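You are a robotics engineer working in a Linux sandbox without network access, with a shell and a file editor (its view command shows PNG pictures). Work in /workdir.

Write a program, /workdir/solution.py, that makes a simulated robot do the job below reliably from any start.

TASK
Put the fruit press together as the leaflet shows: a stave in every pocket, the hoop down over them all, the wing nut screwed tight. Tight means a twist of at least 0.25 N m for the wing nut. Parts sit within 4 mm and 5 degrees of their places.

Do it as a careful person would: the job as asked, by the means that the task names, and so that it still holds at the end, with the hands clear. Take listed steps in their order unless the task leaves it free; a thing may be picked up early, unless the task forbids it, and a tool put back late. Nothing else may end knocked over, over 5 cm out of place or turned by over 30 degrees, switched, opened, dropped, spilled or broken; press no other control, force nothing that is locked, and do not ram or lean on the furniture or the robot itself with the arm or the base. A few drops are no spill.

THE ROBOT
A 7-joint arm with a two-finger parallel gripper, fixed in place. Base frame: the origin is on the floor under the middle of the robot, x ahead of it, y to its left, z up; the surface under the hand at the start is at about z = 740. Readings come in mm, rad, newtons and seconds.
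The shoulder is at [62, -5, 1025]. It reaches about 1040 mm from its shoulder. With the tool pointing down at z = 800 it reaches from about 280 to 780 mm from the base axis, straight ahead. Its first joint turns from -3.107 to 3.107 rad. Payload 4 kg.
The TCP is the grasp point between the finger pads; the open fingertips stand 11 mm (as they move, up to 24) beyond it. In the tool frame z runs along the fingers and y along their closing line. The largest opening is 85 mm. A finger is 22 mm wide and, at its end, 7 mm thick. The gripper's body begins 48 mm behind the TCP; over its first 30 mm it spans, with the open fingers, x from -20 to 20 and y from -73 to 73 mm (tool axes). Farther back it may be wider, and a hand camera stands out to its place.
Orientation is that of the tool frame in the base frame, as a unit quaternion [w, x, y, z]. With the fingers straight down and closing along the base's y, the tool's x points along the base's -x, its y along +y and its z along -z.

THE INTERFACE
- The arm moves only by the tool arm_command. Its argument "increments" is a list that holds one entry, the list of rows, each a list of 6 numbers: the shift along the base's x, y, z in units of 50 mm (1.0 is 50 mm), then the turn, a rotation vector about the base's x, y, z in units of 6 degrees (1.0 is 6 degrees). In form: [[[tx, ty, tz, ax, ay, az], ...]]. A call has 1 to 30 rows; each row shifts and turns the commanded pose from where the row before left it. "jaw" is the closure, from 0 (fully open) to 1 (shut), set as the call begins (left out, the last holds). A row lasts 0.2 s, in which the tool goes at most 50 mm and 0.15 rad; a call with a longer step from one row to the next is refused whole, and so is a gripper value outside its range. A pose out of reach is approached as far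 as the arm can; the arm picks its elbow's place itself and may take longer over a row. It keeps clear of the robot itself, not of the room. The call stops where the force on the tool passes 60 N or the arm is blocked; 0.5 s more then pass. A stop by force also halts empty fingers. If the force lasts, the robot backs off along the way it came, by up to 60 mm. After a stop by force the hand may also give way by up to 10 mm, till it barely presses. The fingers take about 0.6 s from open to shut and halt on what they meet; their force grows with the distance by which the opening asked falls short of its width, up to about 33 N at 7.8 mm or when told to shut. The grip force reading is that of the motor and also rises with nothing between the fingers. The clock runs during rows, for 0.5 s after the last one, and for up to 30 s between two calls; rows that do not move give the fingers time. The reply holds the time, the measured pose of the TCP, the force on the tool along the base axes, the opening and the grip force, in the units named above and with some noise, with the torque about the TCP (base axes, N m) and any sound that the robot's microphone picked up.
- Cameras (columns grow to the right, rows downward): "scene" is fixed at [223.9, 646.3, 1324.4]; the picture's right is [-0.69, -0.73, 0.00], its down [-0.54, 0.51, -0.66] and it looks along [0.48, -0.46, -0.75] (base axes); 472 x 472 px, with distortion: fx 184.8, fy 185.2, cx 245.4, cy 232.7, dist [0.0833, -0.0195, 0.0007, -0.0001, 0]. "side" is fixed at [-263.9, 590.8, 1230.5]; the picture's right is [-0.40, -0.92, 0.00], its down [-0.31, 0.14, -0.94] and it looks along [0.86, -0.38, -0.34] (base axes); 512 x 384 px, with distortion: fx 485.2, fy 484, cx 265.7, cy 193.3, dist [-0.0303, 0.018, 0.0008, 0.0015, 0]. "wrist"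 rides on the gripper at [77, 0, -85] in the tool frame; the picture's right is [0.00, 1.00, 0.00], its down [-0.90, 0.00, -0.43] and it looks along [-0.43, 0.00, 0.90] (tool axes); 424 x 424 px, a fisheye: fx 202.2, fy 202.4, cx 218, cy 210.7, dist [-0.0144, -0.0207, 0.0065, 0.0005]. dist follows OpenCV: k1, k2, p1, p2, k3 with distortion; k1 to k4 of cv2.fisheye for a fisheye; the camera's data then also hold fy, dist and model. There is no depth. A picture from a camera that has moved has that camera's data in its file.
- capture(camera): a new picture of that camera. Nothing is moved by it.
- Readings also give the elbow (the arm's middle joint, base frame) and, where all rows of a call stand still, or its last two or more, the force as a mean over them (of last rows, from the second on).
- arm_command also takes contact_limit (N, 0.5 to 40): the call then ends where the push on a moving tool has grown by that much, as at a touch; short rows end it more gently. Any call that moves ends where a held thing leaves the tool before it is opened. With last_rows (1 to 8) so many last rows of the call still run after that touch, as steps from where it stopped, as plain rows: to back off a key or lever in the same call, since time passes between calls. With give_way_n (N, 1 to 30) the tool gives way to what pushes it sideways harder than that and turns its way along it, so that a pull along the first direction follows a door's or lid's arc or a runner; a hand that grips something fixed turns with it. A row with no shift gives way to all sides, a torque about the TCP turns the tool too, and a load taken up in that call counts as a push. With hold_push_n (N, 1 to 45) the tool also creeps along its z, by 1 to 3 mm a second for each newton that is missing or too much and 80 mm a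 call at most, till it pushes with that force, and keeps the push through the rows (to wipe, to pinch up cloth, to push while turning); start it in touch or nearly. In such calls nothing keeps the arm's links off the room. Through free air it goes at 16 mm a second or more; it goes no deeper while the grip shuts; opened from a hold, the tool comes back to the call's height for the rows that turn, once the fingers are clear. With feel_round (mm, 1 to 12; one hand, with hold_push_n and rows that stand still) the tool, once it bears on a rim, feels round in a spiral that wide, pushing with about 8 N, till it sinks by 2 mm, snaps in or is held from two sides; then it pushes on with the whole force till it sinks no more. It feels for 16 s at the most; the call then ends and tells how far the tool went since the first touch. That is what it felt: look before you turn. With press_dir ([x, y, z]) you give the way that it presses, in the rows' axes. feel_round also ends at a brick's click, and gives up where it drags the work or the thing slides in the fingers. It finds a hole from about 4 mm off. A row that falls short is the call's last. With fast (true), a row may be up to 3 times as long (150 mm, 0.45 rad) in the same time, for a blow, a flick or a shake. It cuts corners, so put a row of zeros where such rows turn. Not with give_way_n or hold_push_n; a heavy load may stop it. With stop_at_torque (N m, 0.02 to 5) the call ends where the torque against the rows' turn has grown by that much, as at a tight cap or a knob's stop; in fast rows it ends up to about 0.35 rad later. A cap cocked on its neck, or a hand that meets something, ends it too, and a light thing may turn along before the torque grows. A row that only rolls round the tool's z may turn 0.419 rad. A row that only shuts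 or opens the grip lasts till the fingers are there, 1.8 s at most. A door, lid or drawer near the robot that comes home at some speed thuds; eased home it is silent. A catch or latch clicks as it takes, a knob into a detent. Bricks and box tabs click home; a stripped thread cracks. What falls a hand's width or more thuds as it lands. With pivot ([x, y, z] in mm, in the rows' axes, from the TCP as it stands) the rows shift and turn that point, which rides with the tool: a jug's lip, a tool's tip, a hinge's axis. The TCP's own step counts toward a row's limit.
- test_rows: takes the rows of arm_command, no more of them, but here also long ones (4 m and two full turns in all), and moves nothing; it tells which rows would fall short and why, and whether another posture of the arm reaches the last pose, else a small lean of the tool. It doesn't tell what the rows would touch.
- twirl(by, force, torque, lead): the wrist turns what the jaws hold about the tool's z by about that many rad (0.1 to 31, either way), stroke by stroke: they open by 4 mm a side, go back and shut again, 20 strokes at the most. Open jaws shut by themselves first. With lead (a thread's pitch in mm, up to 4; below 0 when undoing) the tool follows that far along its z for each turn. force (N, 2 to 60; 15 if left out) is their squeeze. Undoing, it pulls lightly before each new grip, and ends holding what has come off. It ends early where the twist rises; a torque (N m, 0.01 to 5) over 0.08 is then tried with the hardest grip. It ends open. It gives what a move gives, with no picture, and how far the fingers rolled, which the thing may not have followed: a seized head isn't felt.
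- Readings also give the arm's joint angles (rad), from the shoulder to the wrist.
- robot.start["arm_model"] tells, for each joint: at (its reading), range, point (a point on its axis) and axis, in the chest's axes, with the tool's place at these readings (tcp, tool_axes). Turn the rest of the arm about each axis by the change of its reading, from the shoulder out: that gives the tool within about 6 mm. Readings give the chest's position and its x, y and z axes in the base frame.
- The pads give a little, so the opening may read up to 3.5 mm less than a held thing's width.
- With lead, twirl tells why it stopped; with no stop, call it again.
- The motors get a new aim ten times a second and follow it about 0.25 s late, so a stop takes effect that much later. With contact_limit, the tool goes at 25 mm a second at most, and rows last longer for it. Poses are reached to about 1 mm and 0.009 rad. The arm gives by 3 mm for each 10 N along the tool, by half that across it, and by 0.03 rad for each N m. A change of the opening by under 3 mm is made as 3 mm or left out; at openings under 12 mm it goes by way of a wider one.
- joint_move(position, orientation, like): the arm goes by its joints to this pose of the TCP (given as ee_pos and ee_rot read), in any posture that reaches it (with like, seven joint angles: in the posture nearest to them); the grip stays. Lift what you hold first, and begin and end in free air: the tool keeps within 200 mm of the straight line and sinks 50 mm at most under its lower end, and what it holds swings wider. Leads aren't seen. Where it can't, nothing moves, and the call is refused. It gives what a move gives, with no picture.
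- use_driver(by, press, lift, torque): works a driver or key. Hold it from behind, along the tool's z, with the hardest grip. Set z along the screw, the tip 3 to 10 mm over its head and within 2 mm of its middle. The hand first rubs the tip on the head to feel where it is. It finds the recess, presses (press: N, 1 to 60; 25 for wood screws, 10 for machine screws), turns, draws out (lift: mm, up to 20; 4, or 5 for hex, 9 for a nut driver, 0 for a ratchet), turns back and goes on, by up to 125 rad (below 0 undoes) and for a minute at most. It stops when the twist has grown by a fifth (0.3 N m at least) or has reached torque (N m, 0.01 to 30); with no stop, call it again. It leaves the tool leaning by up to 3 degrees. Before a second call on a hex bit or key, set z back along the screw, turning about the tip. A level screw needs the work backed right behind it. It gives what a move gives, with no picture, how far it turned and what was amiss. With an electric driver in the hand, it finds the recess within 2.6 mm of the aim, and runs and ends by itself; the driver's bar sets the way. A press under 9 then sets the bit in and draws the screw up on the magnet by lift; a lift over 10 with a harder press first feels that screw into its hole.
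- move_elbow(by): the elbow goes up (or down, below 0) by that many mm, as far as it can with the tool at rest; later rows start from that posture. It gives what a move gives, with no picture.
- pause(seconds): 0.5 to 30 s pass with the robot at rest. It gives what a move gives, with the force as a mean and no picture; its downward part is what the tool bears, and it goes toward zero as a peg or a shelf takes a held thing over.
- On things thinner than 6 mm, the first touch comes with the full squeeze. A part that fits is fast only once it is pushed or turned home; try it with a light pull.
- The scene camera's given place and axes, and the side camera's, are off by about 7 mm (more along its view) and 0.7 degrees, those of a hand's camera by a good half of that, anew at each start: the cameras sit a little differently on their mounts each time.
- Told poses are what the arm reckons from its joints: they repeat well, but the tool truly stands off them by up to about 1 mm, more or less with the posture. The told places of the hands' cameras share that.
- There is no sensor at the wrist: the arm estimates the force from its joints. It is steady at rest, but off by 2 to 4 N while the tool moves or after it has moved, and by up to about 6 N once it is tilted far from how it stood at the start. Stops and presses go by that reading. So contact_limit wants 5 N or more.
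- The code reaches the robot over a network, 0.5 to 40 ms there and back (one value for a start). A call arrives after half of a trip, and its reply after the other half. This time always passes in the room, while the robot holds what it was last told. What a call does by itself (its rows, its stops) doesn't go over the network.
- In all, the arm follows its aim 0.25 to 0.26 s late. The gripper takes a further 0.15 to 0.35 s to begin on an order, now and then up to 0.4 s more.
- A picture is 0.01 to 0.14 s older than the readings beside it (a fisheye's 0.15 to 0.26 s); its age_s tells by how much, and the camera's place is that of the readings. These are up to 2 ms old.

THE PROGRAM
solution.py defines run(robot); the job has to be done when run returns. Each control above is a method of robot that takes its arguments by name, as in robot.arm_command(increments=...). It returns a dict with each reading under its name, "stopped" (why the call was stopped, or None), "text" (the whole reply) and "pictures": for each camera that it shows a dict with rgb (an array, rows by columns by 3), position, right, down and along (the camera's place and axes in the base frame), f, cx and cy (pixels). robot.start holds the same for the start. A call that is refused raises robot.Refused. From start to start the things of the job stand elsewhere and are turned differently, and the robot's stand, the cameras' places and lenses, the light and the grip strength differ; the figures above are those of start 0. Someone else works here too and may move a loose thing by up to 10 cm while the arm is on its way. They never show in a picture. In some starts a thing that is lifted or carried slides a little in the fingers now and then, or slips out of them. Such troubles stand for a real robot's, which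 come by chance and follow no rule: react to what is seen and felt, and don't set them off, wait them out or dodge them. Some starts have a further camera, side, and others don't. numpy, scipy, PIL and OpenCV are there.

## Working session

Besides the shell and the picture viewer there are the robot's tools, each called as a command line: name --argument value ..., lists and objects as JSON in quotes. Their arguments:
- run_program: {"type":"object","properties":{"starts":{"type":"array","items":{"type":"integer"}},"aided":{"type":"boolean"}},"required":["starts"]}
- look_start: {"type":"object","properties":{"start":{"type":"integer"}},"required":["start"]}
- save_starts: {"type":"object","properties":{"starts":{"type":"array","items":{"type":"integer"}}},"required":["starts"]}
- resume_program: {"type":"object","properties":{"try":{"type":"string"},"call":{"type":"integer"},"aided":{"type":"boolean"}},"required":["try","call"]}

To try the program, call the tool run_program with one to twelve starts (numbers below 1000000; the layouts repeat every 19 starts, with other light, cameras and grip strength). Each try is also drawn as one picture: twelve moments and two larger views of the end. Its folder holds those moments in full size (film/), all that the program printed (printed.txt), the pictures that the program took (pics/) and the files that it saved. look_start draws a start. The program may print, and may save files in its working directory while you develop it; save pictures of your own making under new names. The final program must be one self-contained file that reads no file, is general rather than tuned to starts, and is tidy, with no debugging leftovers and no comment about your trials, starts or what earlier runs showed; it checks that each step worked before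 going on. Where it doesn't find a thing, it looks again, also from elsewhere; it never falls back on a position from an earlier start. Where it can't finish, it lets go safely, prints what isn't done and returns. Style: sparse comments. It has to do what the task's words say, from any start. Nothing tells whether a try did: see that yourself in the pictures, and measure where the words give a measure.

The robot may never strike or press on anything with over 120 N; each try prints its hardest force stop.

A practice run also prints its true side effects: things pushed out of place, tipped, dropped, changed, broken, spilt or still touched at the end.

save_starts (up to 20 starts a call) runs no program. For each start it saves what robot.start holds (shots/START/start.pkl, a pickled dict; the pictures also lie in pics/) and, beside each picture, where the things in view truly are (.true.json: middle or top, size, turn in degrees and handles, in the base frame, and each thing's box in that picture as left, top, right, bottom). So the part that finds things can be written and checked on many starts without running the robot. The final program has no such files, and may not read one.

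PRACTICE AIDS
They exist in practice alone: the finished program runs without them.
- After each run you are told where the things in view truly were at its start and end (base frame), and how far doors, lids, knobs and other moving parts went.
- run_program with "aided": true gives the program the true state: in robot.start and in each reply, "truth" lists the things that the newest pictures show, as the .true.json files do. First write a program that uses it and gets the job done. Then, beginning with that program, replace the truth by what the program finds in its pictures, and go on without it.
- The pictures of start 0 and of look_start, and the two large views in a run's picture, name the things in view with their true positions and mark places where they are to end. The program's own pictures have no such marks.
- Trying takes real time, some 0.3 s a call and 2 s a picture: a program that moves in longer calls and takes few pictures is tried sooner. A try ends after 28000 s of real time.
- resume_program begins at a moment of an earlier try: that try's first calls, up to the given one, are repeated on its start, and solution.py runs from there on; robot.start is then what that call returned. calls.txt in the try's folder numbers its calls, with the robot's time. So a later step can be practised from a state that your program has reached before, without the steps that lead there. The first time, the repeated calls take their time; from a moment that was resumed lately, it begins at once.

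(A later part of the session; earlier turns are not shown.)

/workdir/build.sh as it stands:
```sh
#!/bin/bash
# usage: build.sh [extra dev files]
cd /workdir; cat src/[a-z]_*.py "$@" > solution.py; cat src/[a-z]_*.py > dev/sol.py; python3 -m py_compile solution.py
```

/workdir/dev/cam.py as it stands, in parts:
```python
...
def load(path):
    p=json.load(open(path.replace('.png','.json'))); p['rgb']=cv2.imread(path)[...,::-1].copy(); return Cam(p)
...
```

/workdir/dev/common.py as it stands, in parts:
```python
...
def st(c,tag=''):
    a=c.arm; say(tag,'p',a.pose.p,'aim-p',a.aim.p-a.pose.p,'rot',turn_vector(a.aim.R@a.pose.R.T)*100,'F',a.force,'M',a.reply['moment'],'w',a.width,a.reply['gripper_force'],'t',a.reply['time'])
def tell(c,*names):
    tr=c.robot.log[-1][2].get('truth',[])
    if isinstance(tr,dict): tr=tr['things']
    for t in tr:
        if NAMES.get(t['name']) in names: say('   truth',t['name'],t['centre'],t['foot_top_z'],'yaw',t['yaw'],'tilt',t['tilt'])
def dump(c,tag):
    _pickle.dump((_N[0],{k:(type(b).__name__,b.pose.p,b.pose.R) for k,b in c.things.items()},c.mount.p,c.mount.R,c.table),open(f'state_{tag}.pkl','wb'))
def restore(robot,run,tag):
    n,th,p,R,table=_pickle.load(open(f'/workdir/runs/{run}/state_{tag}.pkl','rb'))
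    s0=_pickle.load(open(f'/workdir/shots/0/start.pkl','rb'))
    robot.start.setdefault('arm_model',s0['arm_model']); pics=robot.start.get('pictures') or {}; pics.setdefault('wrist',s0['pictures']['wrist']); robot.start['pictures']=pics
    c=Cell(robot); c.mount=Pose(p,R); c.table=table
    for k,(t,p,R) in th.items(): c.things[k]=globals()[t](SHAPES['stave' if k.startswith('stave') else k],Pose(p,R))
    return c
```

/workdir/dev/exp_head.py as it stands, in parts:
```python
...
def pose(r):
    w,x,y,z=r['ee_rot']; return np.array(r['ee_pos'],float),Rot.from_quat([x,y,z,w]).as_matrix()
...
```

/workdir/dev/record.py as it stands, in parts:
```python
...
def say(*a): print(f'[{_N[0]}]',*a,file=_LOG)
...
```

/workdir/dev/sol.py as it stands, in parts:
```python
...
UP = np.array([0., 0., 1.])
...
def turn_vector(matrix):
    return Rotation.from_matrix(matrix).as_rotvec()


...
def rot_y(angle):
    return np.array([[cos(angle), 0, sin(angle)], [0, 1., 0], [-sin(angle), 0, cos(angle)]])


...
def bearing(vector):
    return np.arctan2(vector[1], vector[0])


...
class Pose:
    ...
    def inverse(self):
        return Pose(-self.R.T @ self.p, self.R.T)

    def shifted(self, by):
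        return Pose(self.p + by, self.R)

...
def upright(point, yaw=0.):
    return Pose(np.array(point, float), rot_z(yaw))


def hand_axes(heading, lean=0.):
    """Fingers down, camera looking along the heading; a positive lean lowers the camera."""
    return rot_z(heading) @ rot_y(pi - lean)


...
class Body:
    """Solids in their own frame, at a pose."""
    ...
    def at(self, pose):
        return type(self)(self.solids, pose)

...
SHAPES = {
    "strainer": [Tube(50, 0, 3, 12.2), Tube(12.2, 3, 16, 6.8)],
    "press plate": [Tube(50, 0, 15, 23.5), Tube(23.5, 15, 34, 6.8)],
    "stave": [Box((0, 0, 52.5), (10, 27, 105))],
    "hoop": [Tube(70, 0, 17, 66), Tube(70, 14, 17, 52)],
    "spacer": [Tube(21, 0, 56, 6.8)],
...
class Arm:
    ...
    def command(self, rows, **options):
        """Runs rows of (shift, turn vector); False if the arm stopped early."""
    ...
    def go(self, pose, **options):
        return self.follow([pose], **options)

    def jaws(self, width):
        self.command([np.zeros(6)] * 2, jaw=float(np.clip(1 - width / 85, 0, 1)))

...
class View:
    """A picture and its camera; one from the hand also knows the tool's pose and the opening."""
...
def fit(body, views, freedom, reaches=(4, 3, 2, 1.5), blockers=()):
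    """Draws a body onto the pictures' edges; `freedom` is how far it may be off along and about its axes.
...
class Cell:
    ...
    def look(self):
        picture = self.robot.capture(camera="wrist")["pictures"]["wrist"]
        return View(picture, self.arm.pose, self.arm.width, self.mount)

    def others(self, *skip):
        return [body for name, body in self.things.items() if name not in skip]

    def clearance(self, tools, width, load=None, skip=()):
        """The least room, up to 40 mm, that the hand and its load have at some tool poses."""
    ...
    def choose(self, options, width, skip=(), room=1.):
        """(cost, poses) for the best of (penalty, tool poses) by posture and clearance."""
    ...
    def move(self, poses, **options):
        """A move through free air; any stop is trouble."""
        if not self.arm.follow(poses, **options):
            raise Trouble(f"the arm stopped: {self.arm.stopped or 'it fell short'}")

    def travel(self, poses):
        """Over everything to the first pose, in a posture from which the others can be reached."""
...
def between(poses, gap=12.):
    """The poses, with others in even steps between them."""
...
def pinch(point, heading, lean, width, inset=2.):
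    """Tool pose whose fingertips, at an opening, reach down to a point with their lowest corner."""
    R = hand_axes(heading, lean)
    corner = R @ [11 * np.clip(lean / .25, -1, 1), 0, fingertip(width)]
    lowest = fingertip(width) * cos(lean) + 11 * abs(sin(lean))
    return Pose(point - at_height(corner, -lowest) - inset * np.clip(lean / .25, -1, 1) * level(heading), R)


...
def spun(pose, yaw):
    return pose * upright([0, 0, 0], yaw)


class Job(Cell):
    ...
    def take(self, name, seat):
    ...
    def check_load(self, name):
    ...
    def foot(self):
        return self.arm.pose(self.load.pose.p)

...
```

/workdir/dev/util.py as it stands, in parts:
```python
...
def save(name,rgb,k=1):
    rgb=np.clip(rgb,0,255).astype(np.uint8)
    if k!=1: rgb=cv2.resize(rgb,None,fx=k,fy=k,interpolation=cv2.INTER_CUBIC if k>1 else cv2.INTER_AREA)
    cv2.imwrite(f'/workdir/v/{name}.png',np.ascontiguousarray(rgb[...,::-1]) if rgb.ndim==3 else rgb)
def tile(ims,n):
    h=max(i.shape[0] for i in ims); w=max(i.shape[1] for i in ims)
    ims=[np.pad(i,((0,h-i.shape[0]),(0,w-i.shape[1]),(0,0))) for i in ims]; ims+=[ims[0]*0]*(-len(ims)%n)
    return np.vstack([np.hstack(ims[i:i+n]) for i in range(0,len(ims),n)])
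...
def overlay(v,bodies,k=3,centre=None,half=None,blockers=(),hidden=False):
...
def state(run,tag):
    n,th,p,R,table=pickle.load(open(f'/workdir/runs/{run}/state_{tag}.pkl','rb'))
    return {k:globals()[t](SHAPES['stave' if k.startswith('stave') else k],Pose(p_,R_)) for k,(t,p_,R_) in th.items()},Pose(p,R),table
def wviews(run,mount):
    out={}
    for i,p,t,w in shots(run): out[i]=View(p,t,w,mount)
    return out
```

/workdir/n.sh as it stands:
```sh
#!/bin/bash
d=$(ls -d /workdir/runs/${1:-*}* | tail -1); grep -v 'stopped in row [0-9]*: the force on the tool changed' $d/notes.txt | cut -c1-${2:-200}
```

```bash
cd /workdir/dev; python3 - <<'E'
from util import *
th,m,tb=state('009_start0','washer'); V=wviews('009_start0',m); print(list(V))
save('t',tile([overlay(V[i],[],2)[60:700,100:740] for i in (178,191,199,205,218,236)],3),.9)
E
tail -1 ../runs/009_start0/calls.txt
```

```text
[0, 5, 13, 23, 31, 42, 50, 61, 69, 79, 87, 97, 105, 116, 124, 134, 142, 152, 160, 170, 178, 186, 191, 199, 205, 210, 218, 228, 236, 243]
313 513.8 s capture
```

View /workdir/v/t.png

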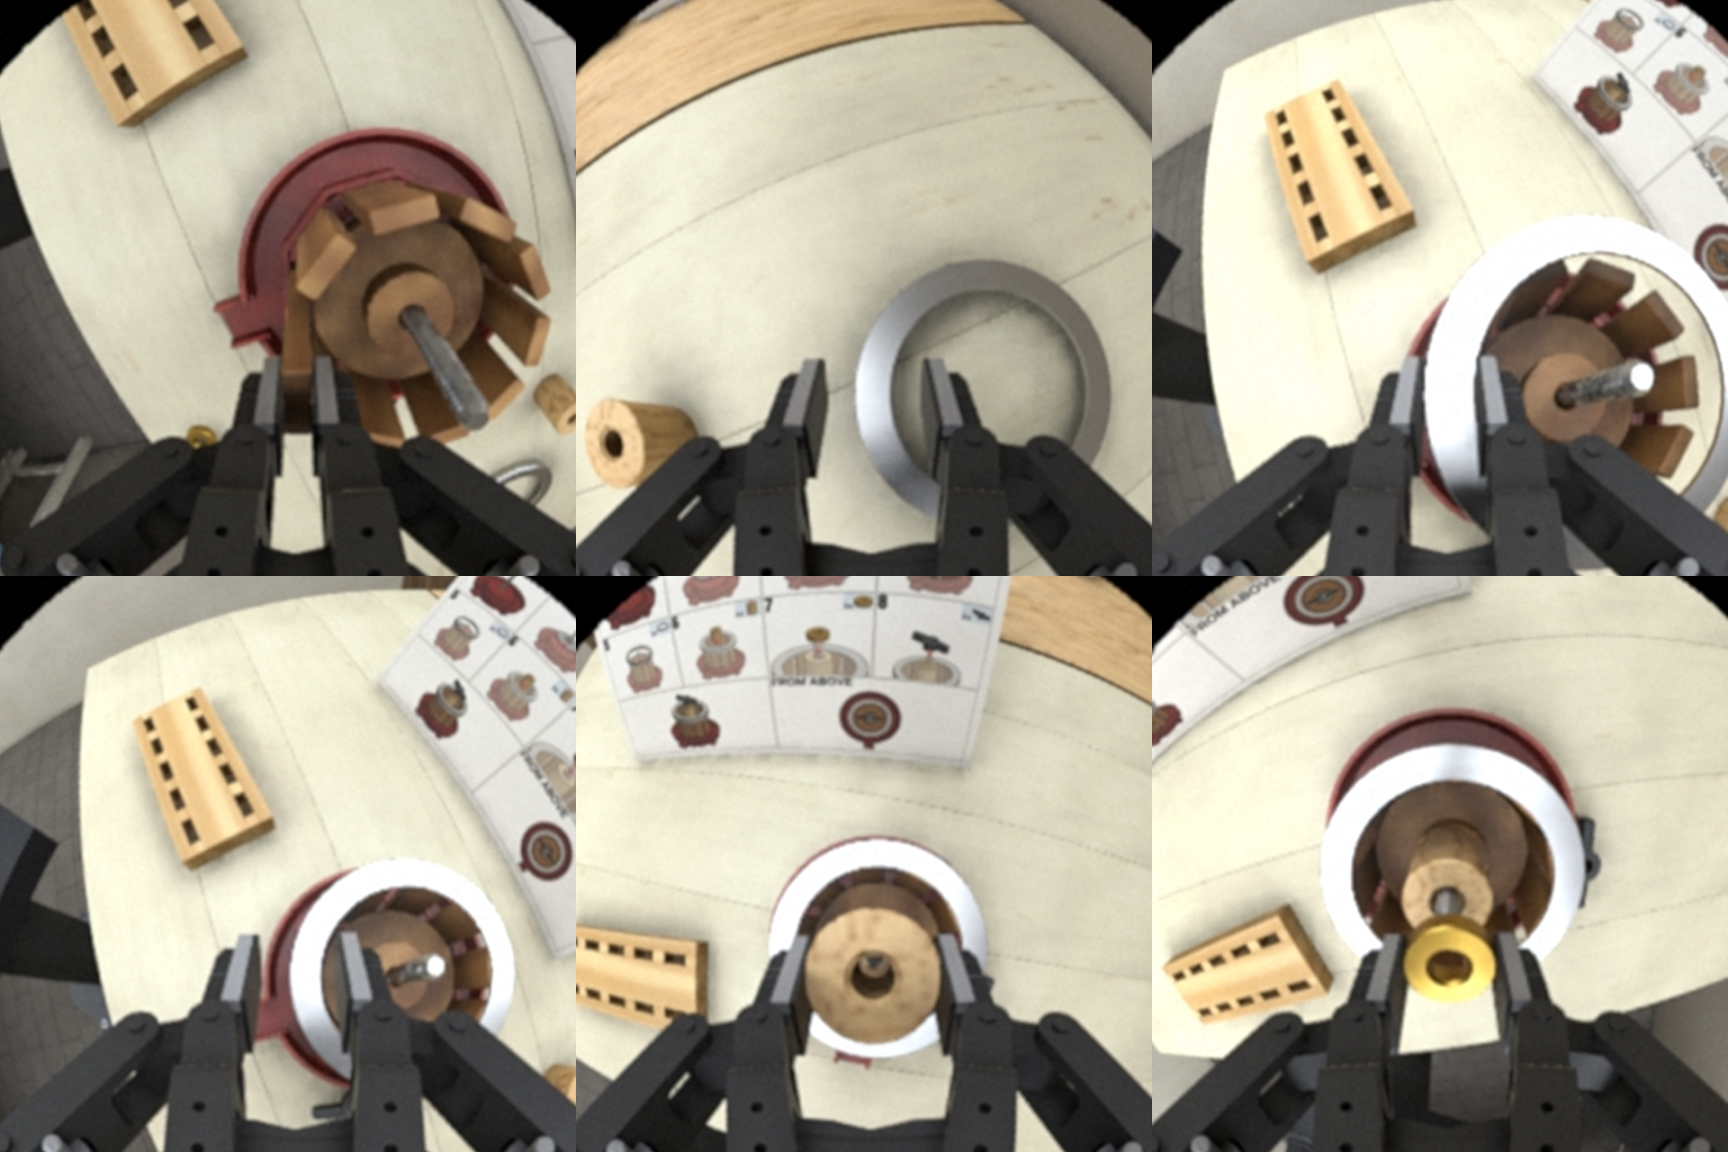

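```bash
cd /workdir; cat > dev/e4.py <<'E'
def restore_job(robot,run,tag):
    c=restore(robot,run,tag); c.__class__=Job; return c
def run(robot):
    c=restore_job(robot,'009_start0','washer'); arm=c.arm; name='wing nut'; body=c.things[name]
    best=(np.inf,None)
    for lean in (0,-20,20,-35,35):
      for low in (11,14):
        for x in (-30,30):
            t=pinch(np.array([x,0,low],float),0,radians(lean),10,6); o=[(0,[(spun(body.pose,y)*t).shifted(50*UP),spun(body.pose,y)*t]) for y in (0,pi)]
            r=c.choose(o,18,skip=[name]); say(lean,low,x,r[0],[round(c.clearance(between(p),18,skip=[name]),1) for _,p in o])
            if r[0]<best[0]: best=r
    hover,end=best[1]; arm.jaws(18); c.travel([hover,end]); v=c.look()
    seen,q=fit(body,[v],(4,4,0,0,0,6),blockers=c.others(name)); say(seen.pose.p-body.pose.p,q); end=seen.pose*body.pose.inverse()*end
    arm.go(end,step=5,contact_limit=9); arm.jaws(0); st(c,'shut'); G=arm.pose.inverse()*seen.pose; c.load=seen.at(G); del c.things[name]
    c.move([arm.aim.shifted(60*UP)]); c.look(); tell(c,name)
    spot=c.things['base'].pose([170,130,-52]); t=upright(spot,seen.pose.yaw)*G.inverse(); c.travel([t.shifted(20*UP),t])
    arm.go(t.shifted(-4*UP),step=2,contact_limit=7); st(c,'down'); arm.jaws(20); c.load=None; c.things[name]=seen.at(upright(spot,seen.pose.yaw)); c.move([arm.aim.shifted(50*UP)])
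    seat=c.seat(name); c.take(name,seat); dump(c,'nut'); say('G',c.load.pose.p,turn_vector(c.load.pose.R))
    az=bearing(seat.p-arm.shoulder); G=c.load.pose
    top=seat.shifted(18*UP)
    def tool(h,z): 
        R=hand_axes(h); return Pose(top.p+z*UP-R@G.p,R)
    h=az+pi+pi/2
    c.travel([tool(h,14),tool(h,-18)]); c.check_load(name); c.load=c.load.at(G)
    arm.go(tool(h,-12),step=1,contact_limit=6); st(c,'touch'); say(c.foot()-top.p, arm.joints); c.look(); tell(c,name); dump(c,'touch')
    for k in range(3):
        rows=[np.r_[0,0,0,0,0,-pi/2/12]]*12
        for j in range(2):
            arm.command(rows,hold_push_n=5,stop_at_torque=.6); arm.aim=arm.pose; st(c,'turn'); say(c.foot()-top.p,arm.joints[6]); 
        say(arm.reply['text'][-300:])
        z=c.foot()[2]-top.p[2]
        arm.jaws(44); arm.go(arm.aim.shifted(30*UP)); c.look(); tell(c,name)
        arm.go(tool(h,z+30),spin=.14); arm.go(tool(h,z),step=5,contact_limit=8); arm.jaws(0); st(c,'regrip')
E
./build.sh dev/common.py dev/e4.py dev/record.py
```

```text
(no output)
```

resume_program --try "009_start0" --call 313 --aided true

```text
start 0: the program ran to its end; ended at 589 s after 52 calls; force stops 0; side effects: none; picture: runs/010_start0/film.png
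truly, at the start (base frame, mm): oak stave middle [274.0, 397.0, 800.0], turned -37.0 degrees; oak stave middle [309.0, 370.0, 800.0], turned -37.0 degrees; oak stave middle [344.0, 344.0, 800.0], turned -37.0 degrees; oak stave middle [379.0, 318.0, 800.0], turned -37.0 degrees; oak stave middle [415.0, 291.0, 800.0], turned -37.0 degrees; oak stave middle [309.0, 445.0, 800.0], turned -37.0 degrees; oak stave middle [345.0, 418.0, 800.0], turned -37.0 degrees; oak stave middle [380.0, 392.0, 800.0], turned -37.0 degrees; oak stave middle [415.0, 366.0, 800.0], turned -37.0 degrees; oak stave middle [450.0, 339.0, 800.0], turned -37.0 degrees; strainer disc middle [464.0, 144.0, 748.0], turned 41.0 degrees; press plate middle [756.0, 0.0, 757.0], turned -144.0 degrees; spacer block middle [887.0, 217.0, 768.0], turned -61.0 degrees; thrust washer middle [575.0, 11.0, 745.0], turned 153.0 degrees; top hoop middle [979.0, 59.0, 748.0], turned -15.0 degrees; wing nut middle [675.0, 127.0, 753.0], turned -147.0 degrees
truly, at the end (base frame, mm): oak stave middle [585.0, 214.0, 823.0], turned -63.0 degrees; oak stave middle [610.0, 189.0, 823.0], turned -27.0 degrees; oak stave middle [646.0, 184.0, 823.0], turned 9.0 degrees; oak stave middle [677.0, 200.0, 823.0], turned 45.0 degrees; oak stave middle [694.0, 232.0, 823.0], turned -99.0 degrees; oak stave middle [580.0, 250.0, 823.0], turned -99.0 degrees; oak stave middle [596.0, 282.0, 823.0], turned 45.0 degrees; oak stave middle [628.0, 298.0, 823.0], turned -171.0 degrees; oak stave middle [662.0, 293.0, 823.0], turned -27.0 degrees; oak stave middle [688.0, 267.0, 823.0], turned -63.0 degrees; strainer disc middle [637.0, 240.0, 800.0], turned -12.0 degrees; press plate middle [637.0, 240.0, 825.0], turned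 -113.0 degrees; spacer block middle [636.0, 241.0, 870.0], turned -27.0 degrees; thrust washer middle [636.0, 241.0, 903.0], turned 138.0 degrees; top hoop middle [638.0, 240.0, 870.0], turned 79.0 degrees; wing nut middle [636.0, 241.0, 930.0], turned 112.0 degrees
calls 52 real 68 s cpu 2 s
```

```bash
cd /workdir; ./n.sh | grep -v '^chest\|^elbow\|^joint'
```

```text
[0] 0 11 -30 inf [np.float64(-8.0), np.float64(-4.2)]
[0] 0 11 30 inf [np.float64(-4.2), np.float64(-8.0)]
[0] 0 14 -30 inf [np.float64(-8.0), np.float64(-4.2)]
[0] 0 14 30 inf [np.float64(-4.2), np.float64(-8.0)]
[0] -20 11 -30 inf [np.float64(-7.5), np.float64(-7.8)]
[0] -20 11 30 1.5082099117235468 [np.float64(4.1), np.float64(-8.0)]
[0] -20 14 -30 inf [np.float64(-7.5), np.float64(-7.8)]
[0] -20 14 30 0.9406423394411427 [np.float64(6.8), np.float64(-8.0)]
[0] 20 11 -30 1.6415237714122108 [np.float64(-8.0), np.float64(4.1)]
[0] 20 11 30 inf [np.float64(-7.8), np.float64(-7.5)]
[0] 20 14 -30 1.0748930643966272 [np.float64(-8.0), np.float64(6.8)]
[0] 20 14 30 inf [np.float64(-7.8), np.float64(-7.5)]
[0] -35 11 -30 inf [np.float64(-6.3), np.float64(-7.3)]
[0] -35 11 30 1.180275392880315 [np.float64(8.0), np.float64(-5.6)]
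[0] -35 14 -30 inf [np.float64(-6.3), np.float64(-7.3)]
[0] -35 14 30 0.980837847697851 [np.float64(10.4), np.float64(-5.6)]
[0] 35 11 -30 1.1654903007899198 [np.float64(-5.6), np.float64(8.0)]
[0] 35 11 30 inf [np.float64(-7.3), np.float64(-6.3)]
[0] 35 14 -30 0.9660858639185694 [np.float64(-5.6), np.float64(10.4)]
[0] 35 14 30 inf [np.float64(-7.3), np.float64(-6.3)]
[4] [-0.38  0.48  0.  ] 0.5557017360485919
[6] shut p [646.5 108.6 780.5] aim-p [-0.45  0.31 -0.26] rot [ 0.32 -0.24  0.25] F [ 1.1  0.1 -0.7] M [0.07, 0.21, 0.14] w 12.0 32.2 t 525.2
[8]    truth wing nut [674.0, 127.0, 813.0] [800.0, 826.0] yaw -147.0 tilt 0
[12] down p [579.9  10.  780.4] aim-p [-0.22 -0.38  0.1 ] rot [ 0.09 -0.18 -0.2 ] F [ 0.8 -1.6 -0.2] M [0.06, 0.24, 0.12] w 12.0 32.4 t 533.9
[18] wing nut seen [-0.34 -0.69  0.  ] 0.6 lean 0.0
[21] shut p [607.5  27.5 766.4] aim-p [-0.04  0.3  -0.24] rot [-0.38 -0.11 -0.42] F [ 0.2 -0.3 -1. ] M [0.03, 0.1, -0.05] w 30.0 32.2 t 546.1
[22] G [ 0.1  -0.17 27.04] [-0.01  3.14 -0.01]
[26] wing nut in hand [-0.38 -0.31 -0.12] [-1.62 -0.66 -0.  ] 0.54 base [0. 0.] 0.0
[27] touch p [636.5 240.3 944.4] aim-p [0.23 0.24 0.  ] rot [0.28 0.06 0.09] F [ 0.  -1.6 -0.5] M [0.07, 0.12, 0.0] w 30.0 33.2 t 560.0
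[27] [-0.22 -0.32 -8.  ] [ 0.39  0.84 -0.02  0.89  0.02  1.41  1.56]
[28]    truth wing nut [636.0, 241.0, 931.0] [918.0, 944.0] yaw -68.0 tilt 0
[29] turn p [636.1 240.5 944. ] aim-p [0. 0. 0.] rot [0. 0. 0.] F [ 1.1 -0.3  3.3] M [0.0, 0.21, 0.02] w 30.0 32.9 t 563.0
[29] [-0.46  0.12 -8.4 ] 0.106
[30] turn p [636.2 240.9 943.7] aim-p [0. 0. 0.] rot [0. 0. 0.] F [-0.5 -0.4  4.2] M [-0.03, 0.13, 0.05] w 30.0 32.9 t 565.9
[30] [-0.2   0.41 -8.7 ] -1.346
[30] gripper_width: 30.0
gripper_force: 32.9
[33]    truth wing nut [636.0, 241.0, 930.0] [917.0, 943.0] yaw 112.0 tilt 0
[36] regrip p [635.4 239.6 970.4] aim-p [ 0.  -0.1 -0.1] rot [0. 0. 0.] F [ 0.5  0.2 -0.2] M [-0.12, 0.04, -0.02] w 0.0 26.4 t 576.0
[37] turn p [634.6 240.3 969.3] aim-p [0. 0. 0.] rot [0. 0. 0.] F [-0.2 -0.2  0.5] M [-0.09, 0.02, 0.06] w 0.0 26.0 t 576.7
[37] [-1.99 -0.38 16.9 ] -3.063
[38] turn p [634.6 240.3 969.3] aim-p [0. 0. 0.] rot [0. 0. 0.] F [-0.2 -0.2  0.5] M [-0.08, 0.03, 0.05] w 0.0 26.1 t 577.5
[38] [-1.99 -0.38 16.9 ] -3.063
[38] 7.0]
out of reach, approached as far as the arm can: row 1 (row 1: joint 6, 7 at its end (1 is at the shoulder); short by 0.0 mm and 0.122 rad)
[41]    truth wing nut [636.0, 241.0, 930.0] [917.0, 943.0] yaw 112.0 tilt 0
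[44] regrip p [631.4 237.  978.8] aim-p [0.  0.  0.1] rot [ 0.2  -0.01  0.  ] F [ 0.5 -0.6 -0.3] M [0.01, 0.07, 0.02] w 0.0 25.2 t 582.5
[45] turn p [630.7 236.2 977.7] aim-p [0. 0. 0.] rot [0. 0. 0.] F [ 0.4 -0.9 -0.3] M [0.08, -0.05, 0.08] w 0.0 25.4 t 583.2
[45] [-5.5  -4.22 25.3 ] -3.058
[46] turn p [629.9 235.4 977.7] aim-p [0. 0. 0.] rot [0. 0. 0.] F [ 0.2 -1.  -0.8] M [0.1, -0.02, 0.08] w 0.0 25.7 t 583.9
[46] [-6.3  -5.02 25.3 ] -3.053
[46] 7.1]
out of reach, approached as far as the arm can: row 1 (row 1: joint 6, 7 at its end (1 is at the shoulder); short by 0.0 mm and 0.122 rad)
[49]    truth wing nut [636.0, 241.0, 930.0] [917.0, 943.0] yaw 112.0 tilt 0
[52] regrip p [627.1 232.9 986.2] aim-p [-0.1  0.   0.1] rot [0. 0. 0.] F [-0.4 -0.4  0.5] M [0.0, -0.11, -0.01] w 0.0 26.8 t 589.1
```

```bash
cd /workdir; sed -n 338,342p runs/010_start0/calls.txt; cat > dev/e5.py <<'E'
def restore_job(robot,run,tag):
    c=restore(robot,run,tag); c.__class__=Job; return c
def run(robot):
    c=restore_job(robot,'010_start0','touch'); arm=c.arm; name='wing nut'
    seat=c.seat(name); G=Pose(np.array([0.1,-0.17,27.04]),rot_y(pi)); c.load=Body(SHAPES[name],G)
    h=bearing(-arm.pose.R[:,0])
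    def tool(h,z):
        R=hand_axes(h); return Pose(seat.p+z*UP-R@G.p,R)
    for k in range(16):
        z=c.foot()[2]-seat.p[2]
        n=4 if z<2.5 else 1; tight=False
        for j in range(n):
            rows=[np.r_[0,0,0,0,0,-pi/24]]*(24//n) if n==1 else [np.r_[0,0,0,0,0,-pi/48]]*12
            arm.command(rows,hold_push_n=4,stop_at_torque=.6); tight=bool(arm.stopped); arm.aim=arm.pose; say('turn',c.foot()-seat.p,arm.joints[6],arm.force,arm.reply['moment'],arm.width)
            if tight: break
        if tight:
            say(arm.reply['text'][-250:]); c.look(); tell(c,name); dump(c,'tight')
            for j in range(6):
                arm.command([np.r_[0,0,0,0,0,-.02]]*4+[np.zeros(6)]*2); say('more',arm.joints[6],arm.reply['moment'],arm.width,arm.force,arm.stopped)
                if abs(arm.reply['moment'][2])>1.3: break
            c.look(); tell(c,name)
            arm.jaws(44); arm.go(arm.aim.shifted(40*UP)); c.look(); tell(c,name); break
        z=c.foot()[2]-seat.p[2]; h1=bearing(-arm.pose.R[:,0])
        arm.jaws(44); arm.go(tool(h1,z+30),rest=0)
        arm.command([np.r_[0,0,0,0,0,pi/8]]*8); arm.aim=arm.pose
        if k%4==0: c.look(); tell(c,name)
        arm.go(tool(h1+pi,z),step=8,contact_limit=8); arm.jaws(0); st(c,'regrip')
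E
./build.sh dev/common.py dev/e5.py dev/record.py
```

```text
338 554.1 s arm_command
339 554.1 s capture
340 560.0 s arm_command
341 560.1 s capture
342 563.0 s arm_command
```

resume_program --try "010_start0" --call 341 --aided true

```text
start 0: the program ran to its end; ended at 758 s after 86 calls; force stops 0; side effects: none; picture: runs/011_start0/film.png
truly, at the start (base frame, mm): oak stave middle [274.0, 397.0, 800.0], turned -37.0 degrees; oak stave middle [309.0, 370.0, 800.0], turned -37.0 degrees; oak stave middle [344.0, 344.0, 800.0], turned -37.0 degrees; oak stave middle [379.0, 318.0, 800.0], turned -37.0 degrees; oak stave middle [415.0, 291.0, 800.0], turned -37.0 degrees; oak stave middle [309.0, 445.0, 800.0], turned -37.0 degrees; oak stave middle [345.0, 418.0, 800.0], turned -37.0 degrees; oak stave middle [380.0, 392.0, 800.0], turned -37.0 degrees; oak stave middle [415.0, 366.0, 800.0], turned -37.0 degrees; oak stave middle [450.0, 339.0, 800.0], turned -37.0 degrees; strainer disc middle [464.0, 144.0, 748.0], turned 41.0 degrees; press plate middle [756.0, 0.0, 757.0], turned -144.0 degrees; spacer block middle [887.0, 217.0, 768.0], turned -61.0 degrees; thrust washer middle [575.0, 11.0, 745.0], turned 153.0 degrees; top hoop middle [979.0, 59.0, 748.0], turned -15.0 degrees; wing nut middle [675.0, 127.0, 753.0], turned -147.0 degrees
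truly, at the end (base frame, mm): oak stave middle [585.0, 214.0, 823.0], turned -63.0 degrees; oak stave middle [610.0, 189.0, 823.0], turned -27.0 degrees; oak stave middle [646.0, 184.0, 823.0], turned 9.0 degrees; oak stave middle [677.0, 200.0, 823.0], turned 45.0 degrees; oak stave middle [694.0, 232.0, 823.0], turned -99.0 degrees; oak stave middle [580.0, 250.0, 823.0], turned -99.0 degrees; oak stave middle [596.0, 282.0, 823.0], turned 45.0 degrees; oak stave middle [628.0, 298.0, 823.0], turned -171.0 degrees; oak stave middle [662.0, 293.0, 823.0], turned -27.0 degrees; oak stave middle [688.0, 267.0, 823.0], turned -63.0 degrees; strainer disc middle [637.0, 240.0, 800.0], turned -12.0 degrees; press plate middle [637.0, 240.0, 825.0], turned -113.0 degrees; spacer block middle [636.0, 241.0, 870.0], turned -27.0 degrees; thrust washer middle [636.0, 241.0, 903.0], turned 138.0 degrees; top hoop middle [638.0, 240.0, 870.0], turned 79.0 degrees; wing nut middle [636.0, 241.0, 921.0], turned -89.0 degrees
calls 86 real 222 s cpu 0 s
```

```bash
cd /workdir; ./n.sh | grep -v '^chest\|^elbow\|^joint\|regrip'
```

```text
[1] turn [-0.1   0.31  9.2 ] -1.344 [-1.5  1.1  2.3] [0.17, 0.26, -0.05] 30.0
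[5]    truth wing nut [636.0, 241.0, 930.0] [917.0, 943.0] yaw 112.0 tilt 0
[8] turn [ 0.24 -0.61  7.9 ] -1.665 [-2.  -2.8  4.4] [-0.06, 0.11, -0.02] 30.0
[14] turn [ 0.31 -0.46  6.8 ] -1.644 [-0.6 -2.2  3.5] [-0.17, 0.2, 0.07] 30.0
[20] turn [ 0.13 -0.48  5.8 ] -1.649 [ 1.8 -1.   4.1] [-0.09, 0.15, 0.01] 30.0
[26] turn [ 0.25 -0.16  5.5 ] -1.651 [-1.4  0.   4.6] [-0.18, 0.14, 0.12] 30.0
[30]    truth wing nut [636.0, 241.0, 927.0] [914.0, 940.0] yaw 112.0 tilt 0
[33] turn [-0.18  0.29  4.7 ] -1.646 [-1.1 -0.5  3.4] [0.01, 0.08, 0.12] 30.0
[39] turn [ 0.1  -0.33  4.6 ] -1.667 [-2.3 -4.   3.5] [0.08, 0.27, -0.05] 30.0
[45] turn [ 0.28 -0.11  3.5 ] -1.653 [-3.3 -2.5  4.1] [0.05, 0.28, 0.11] 30.0
[51] turn [-0.13 -0.17  2.9 ] -1.672 [-0.3 -1.8  3.5] [0.13, 0.23, 0.04] 30.0
[55]    truth wing nut [636.0, 241.0, 923.0] [910.0, 936.0] yaw 112.0 tilt 0
[58] turn [ 0.18 -0.11  2.7 ] -1.672 [-1.1 -1.1  2.2] [0.02, 0.04, 0.1] 30.0
[64] turn [ 0.13 -0.98  1.5 ] -1.662 [-1.4 -3.2  3.5] [0.13, 0.31, 0.01] 30.0
[70] turn [0.   0.96 1.4 ] 0.473 [-2.1 -2.2  3.5] [0.0, -0.2, 0.04] 30.0
[71] turn [0.55 0.44 1.3 ] -0.248 [-2.1 -2.2  2.3] [0.13, -0.08, 0.03] 30.0
[72] turn [ 0.65 -0.37  0.9 ] -0.963 [-0.1 -2.   4.4] [-0.12, 0.07, -0.04] 30.0
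[73] turn [ 0.28 -1.01  0.6 ] -1.676 [-0.9 -3.3  3.3] [0.02, 0.38, 0.22] 30.0
[79] turn [-0.14  0.61 -1.6 ] 0.487 [ 0.7 -1.9  4.3] [-0.04, 0.08, 0.66] 30.0
[80] stopped: stopped in row 4: the torque grew by the amount asked; the commanded pose is now the measured one
[80] turn [-0.16  0.24 -1.6 ] 0.321 [-0.1 -2.3  0.5] [0.28, -0.09, 0.1] 30.0
[80] s allow a turn about the tool's z of: [3.84, -2.967]
stopped in row 4: the torque grew by the amount asked; the commanded pose is now the measured one
[81]    truth wing nut [636.0, 241.0, 921.0] [908.0, 934.0] yaw -87.0 tilt 0
[82] more 0.286 [0.19, -0.07, 1.48] 30.4 [ 1.1 -2.9  0.3] None
[83]    truth wing nut [636.0, 241.0, 921.0] [908.0, 934.0] yaw -89.0 tilt 0
[86]    truth wing nut [636.0, 241.0, 921.0] [908.0, 934.0] yaw -89.0 tilt 0
```

```bash
cd /workdir; git add -A >/dev/null; git commit -qm "manipulation experiments" ; grep 'shut p' runs/009_start0/notes.txt | tail -3 | cut -c1-30,120-; cd dev; python3 - <<'E'
from util import *
th,m,tb=state('009_start0','staves'); V=wviews('009_start0',m); W=wviews('010_start0',m); X=wviews('006_start0',m); print(list(W),list(X))
th0,_,_=state('005_start0','survey')
ims=[]
def show(v,b,half,yaw=0):
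    f,q=fit(b,[v],(4,4,0,0,0,yaw)); ims.append(cv2.resize(overlay(v,[f],max(2,round(300/half)),f.pose([0,0,12]),half),(560,560)))
def low(n): b=th0[n]; return Body(SHAPES[n],b.pose.shifted((tb-740)*UP))
show(X[4],low('strainer'),75); show(X[29],low('press plate'),75); show(V[191],low('hoop'),100); show(V[210],low('spacer'),50); show(V[228],low('washer'),37); show(W[4],low('wing nut'),60,5)
save('t',tile(ims,3))
E
```

```text
[194] shut p [946.3 112.2 767.19] w 18.1 32.8 t 431.9
[213] shut p [880.6 213.7 793. 41.6 32.5 t 468.8
[231] shut p [574.3   9.  764.w 31.2 32.8 t 498.2
[0, 4, 8, 18, 26, 28, 33, 41, 49] [0, 4, 7, 10, 15, 17, 21, 25, 29, 32, 35, 40, 42, 46, 50]bash: git: command not found
bash: git: command not found
```

View /workdir/v/t.png

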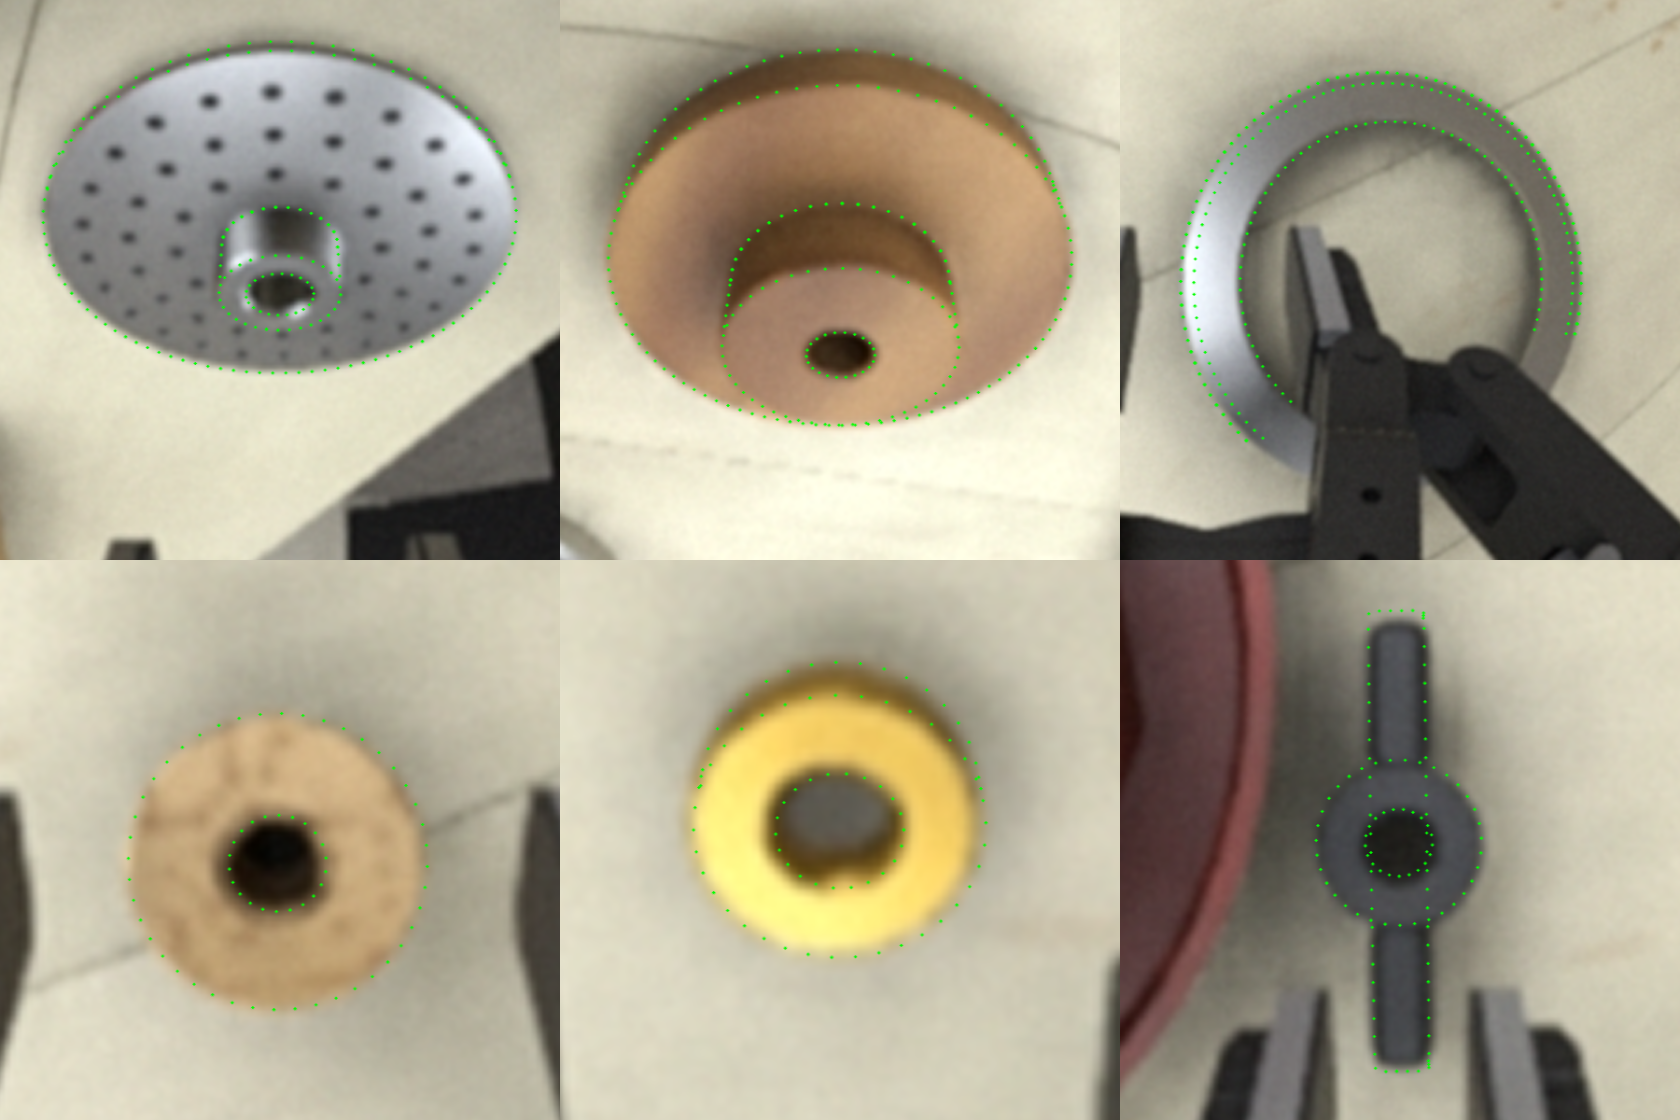

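```bash
cd /workdir/dev; python3 - <<'E'
from util import *
th,m,tb=state('009_start0','staves'); W=wviews('010_start0',m); X=wviews('006_start0',m); Y=wviews('005_start0',m)
b=Body(SHAPES['base'],th['base'].pose)
st=pickle.load(open('../shots/8/start.pkl','rb')); base,mount=pickle.load(open('cal8.pkl','rb')); v=View(st['pictures']['side']) if 'side' in st['pictures'] else None
s0=View(pickle.load(open('../shots/0/start.pkl','rb'))['pictures']['side'])
ims=[overlay(X[4],[b],4)[0:900,0:800],overlay(X[7],[b],4)[400:1300,0:800],overlay(W[4],[b],4)[300:1200,100:900],cv2.resize(overlay(s0,[],6,b.pose.p,66),(800,800)),overlay(X[21],[b],2)[:800,:800],overlay(X[29],[b],4)[400:1300,0:800]]
save('t',tile(ims,3),.75)
E
```

```text
(no output)
```

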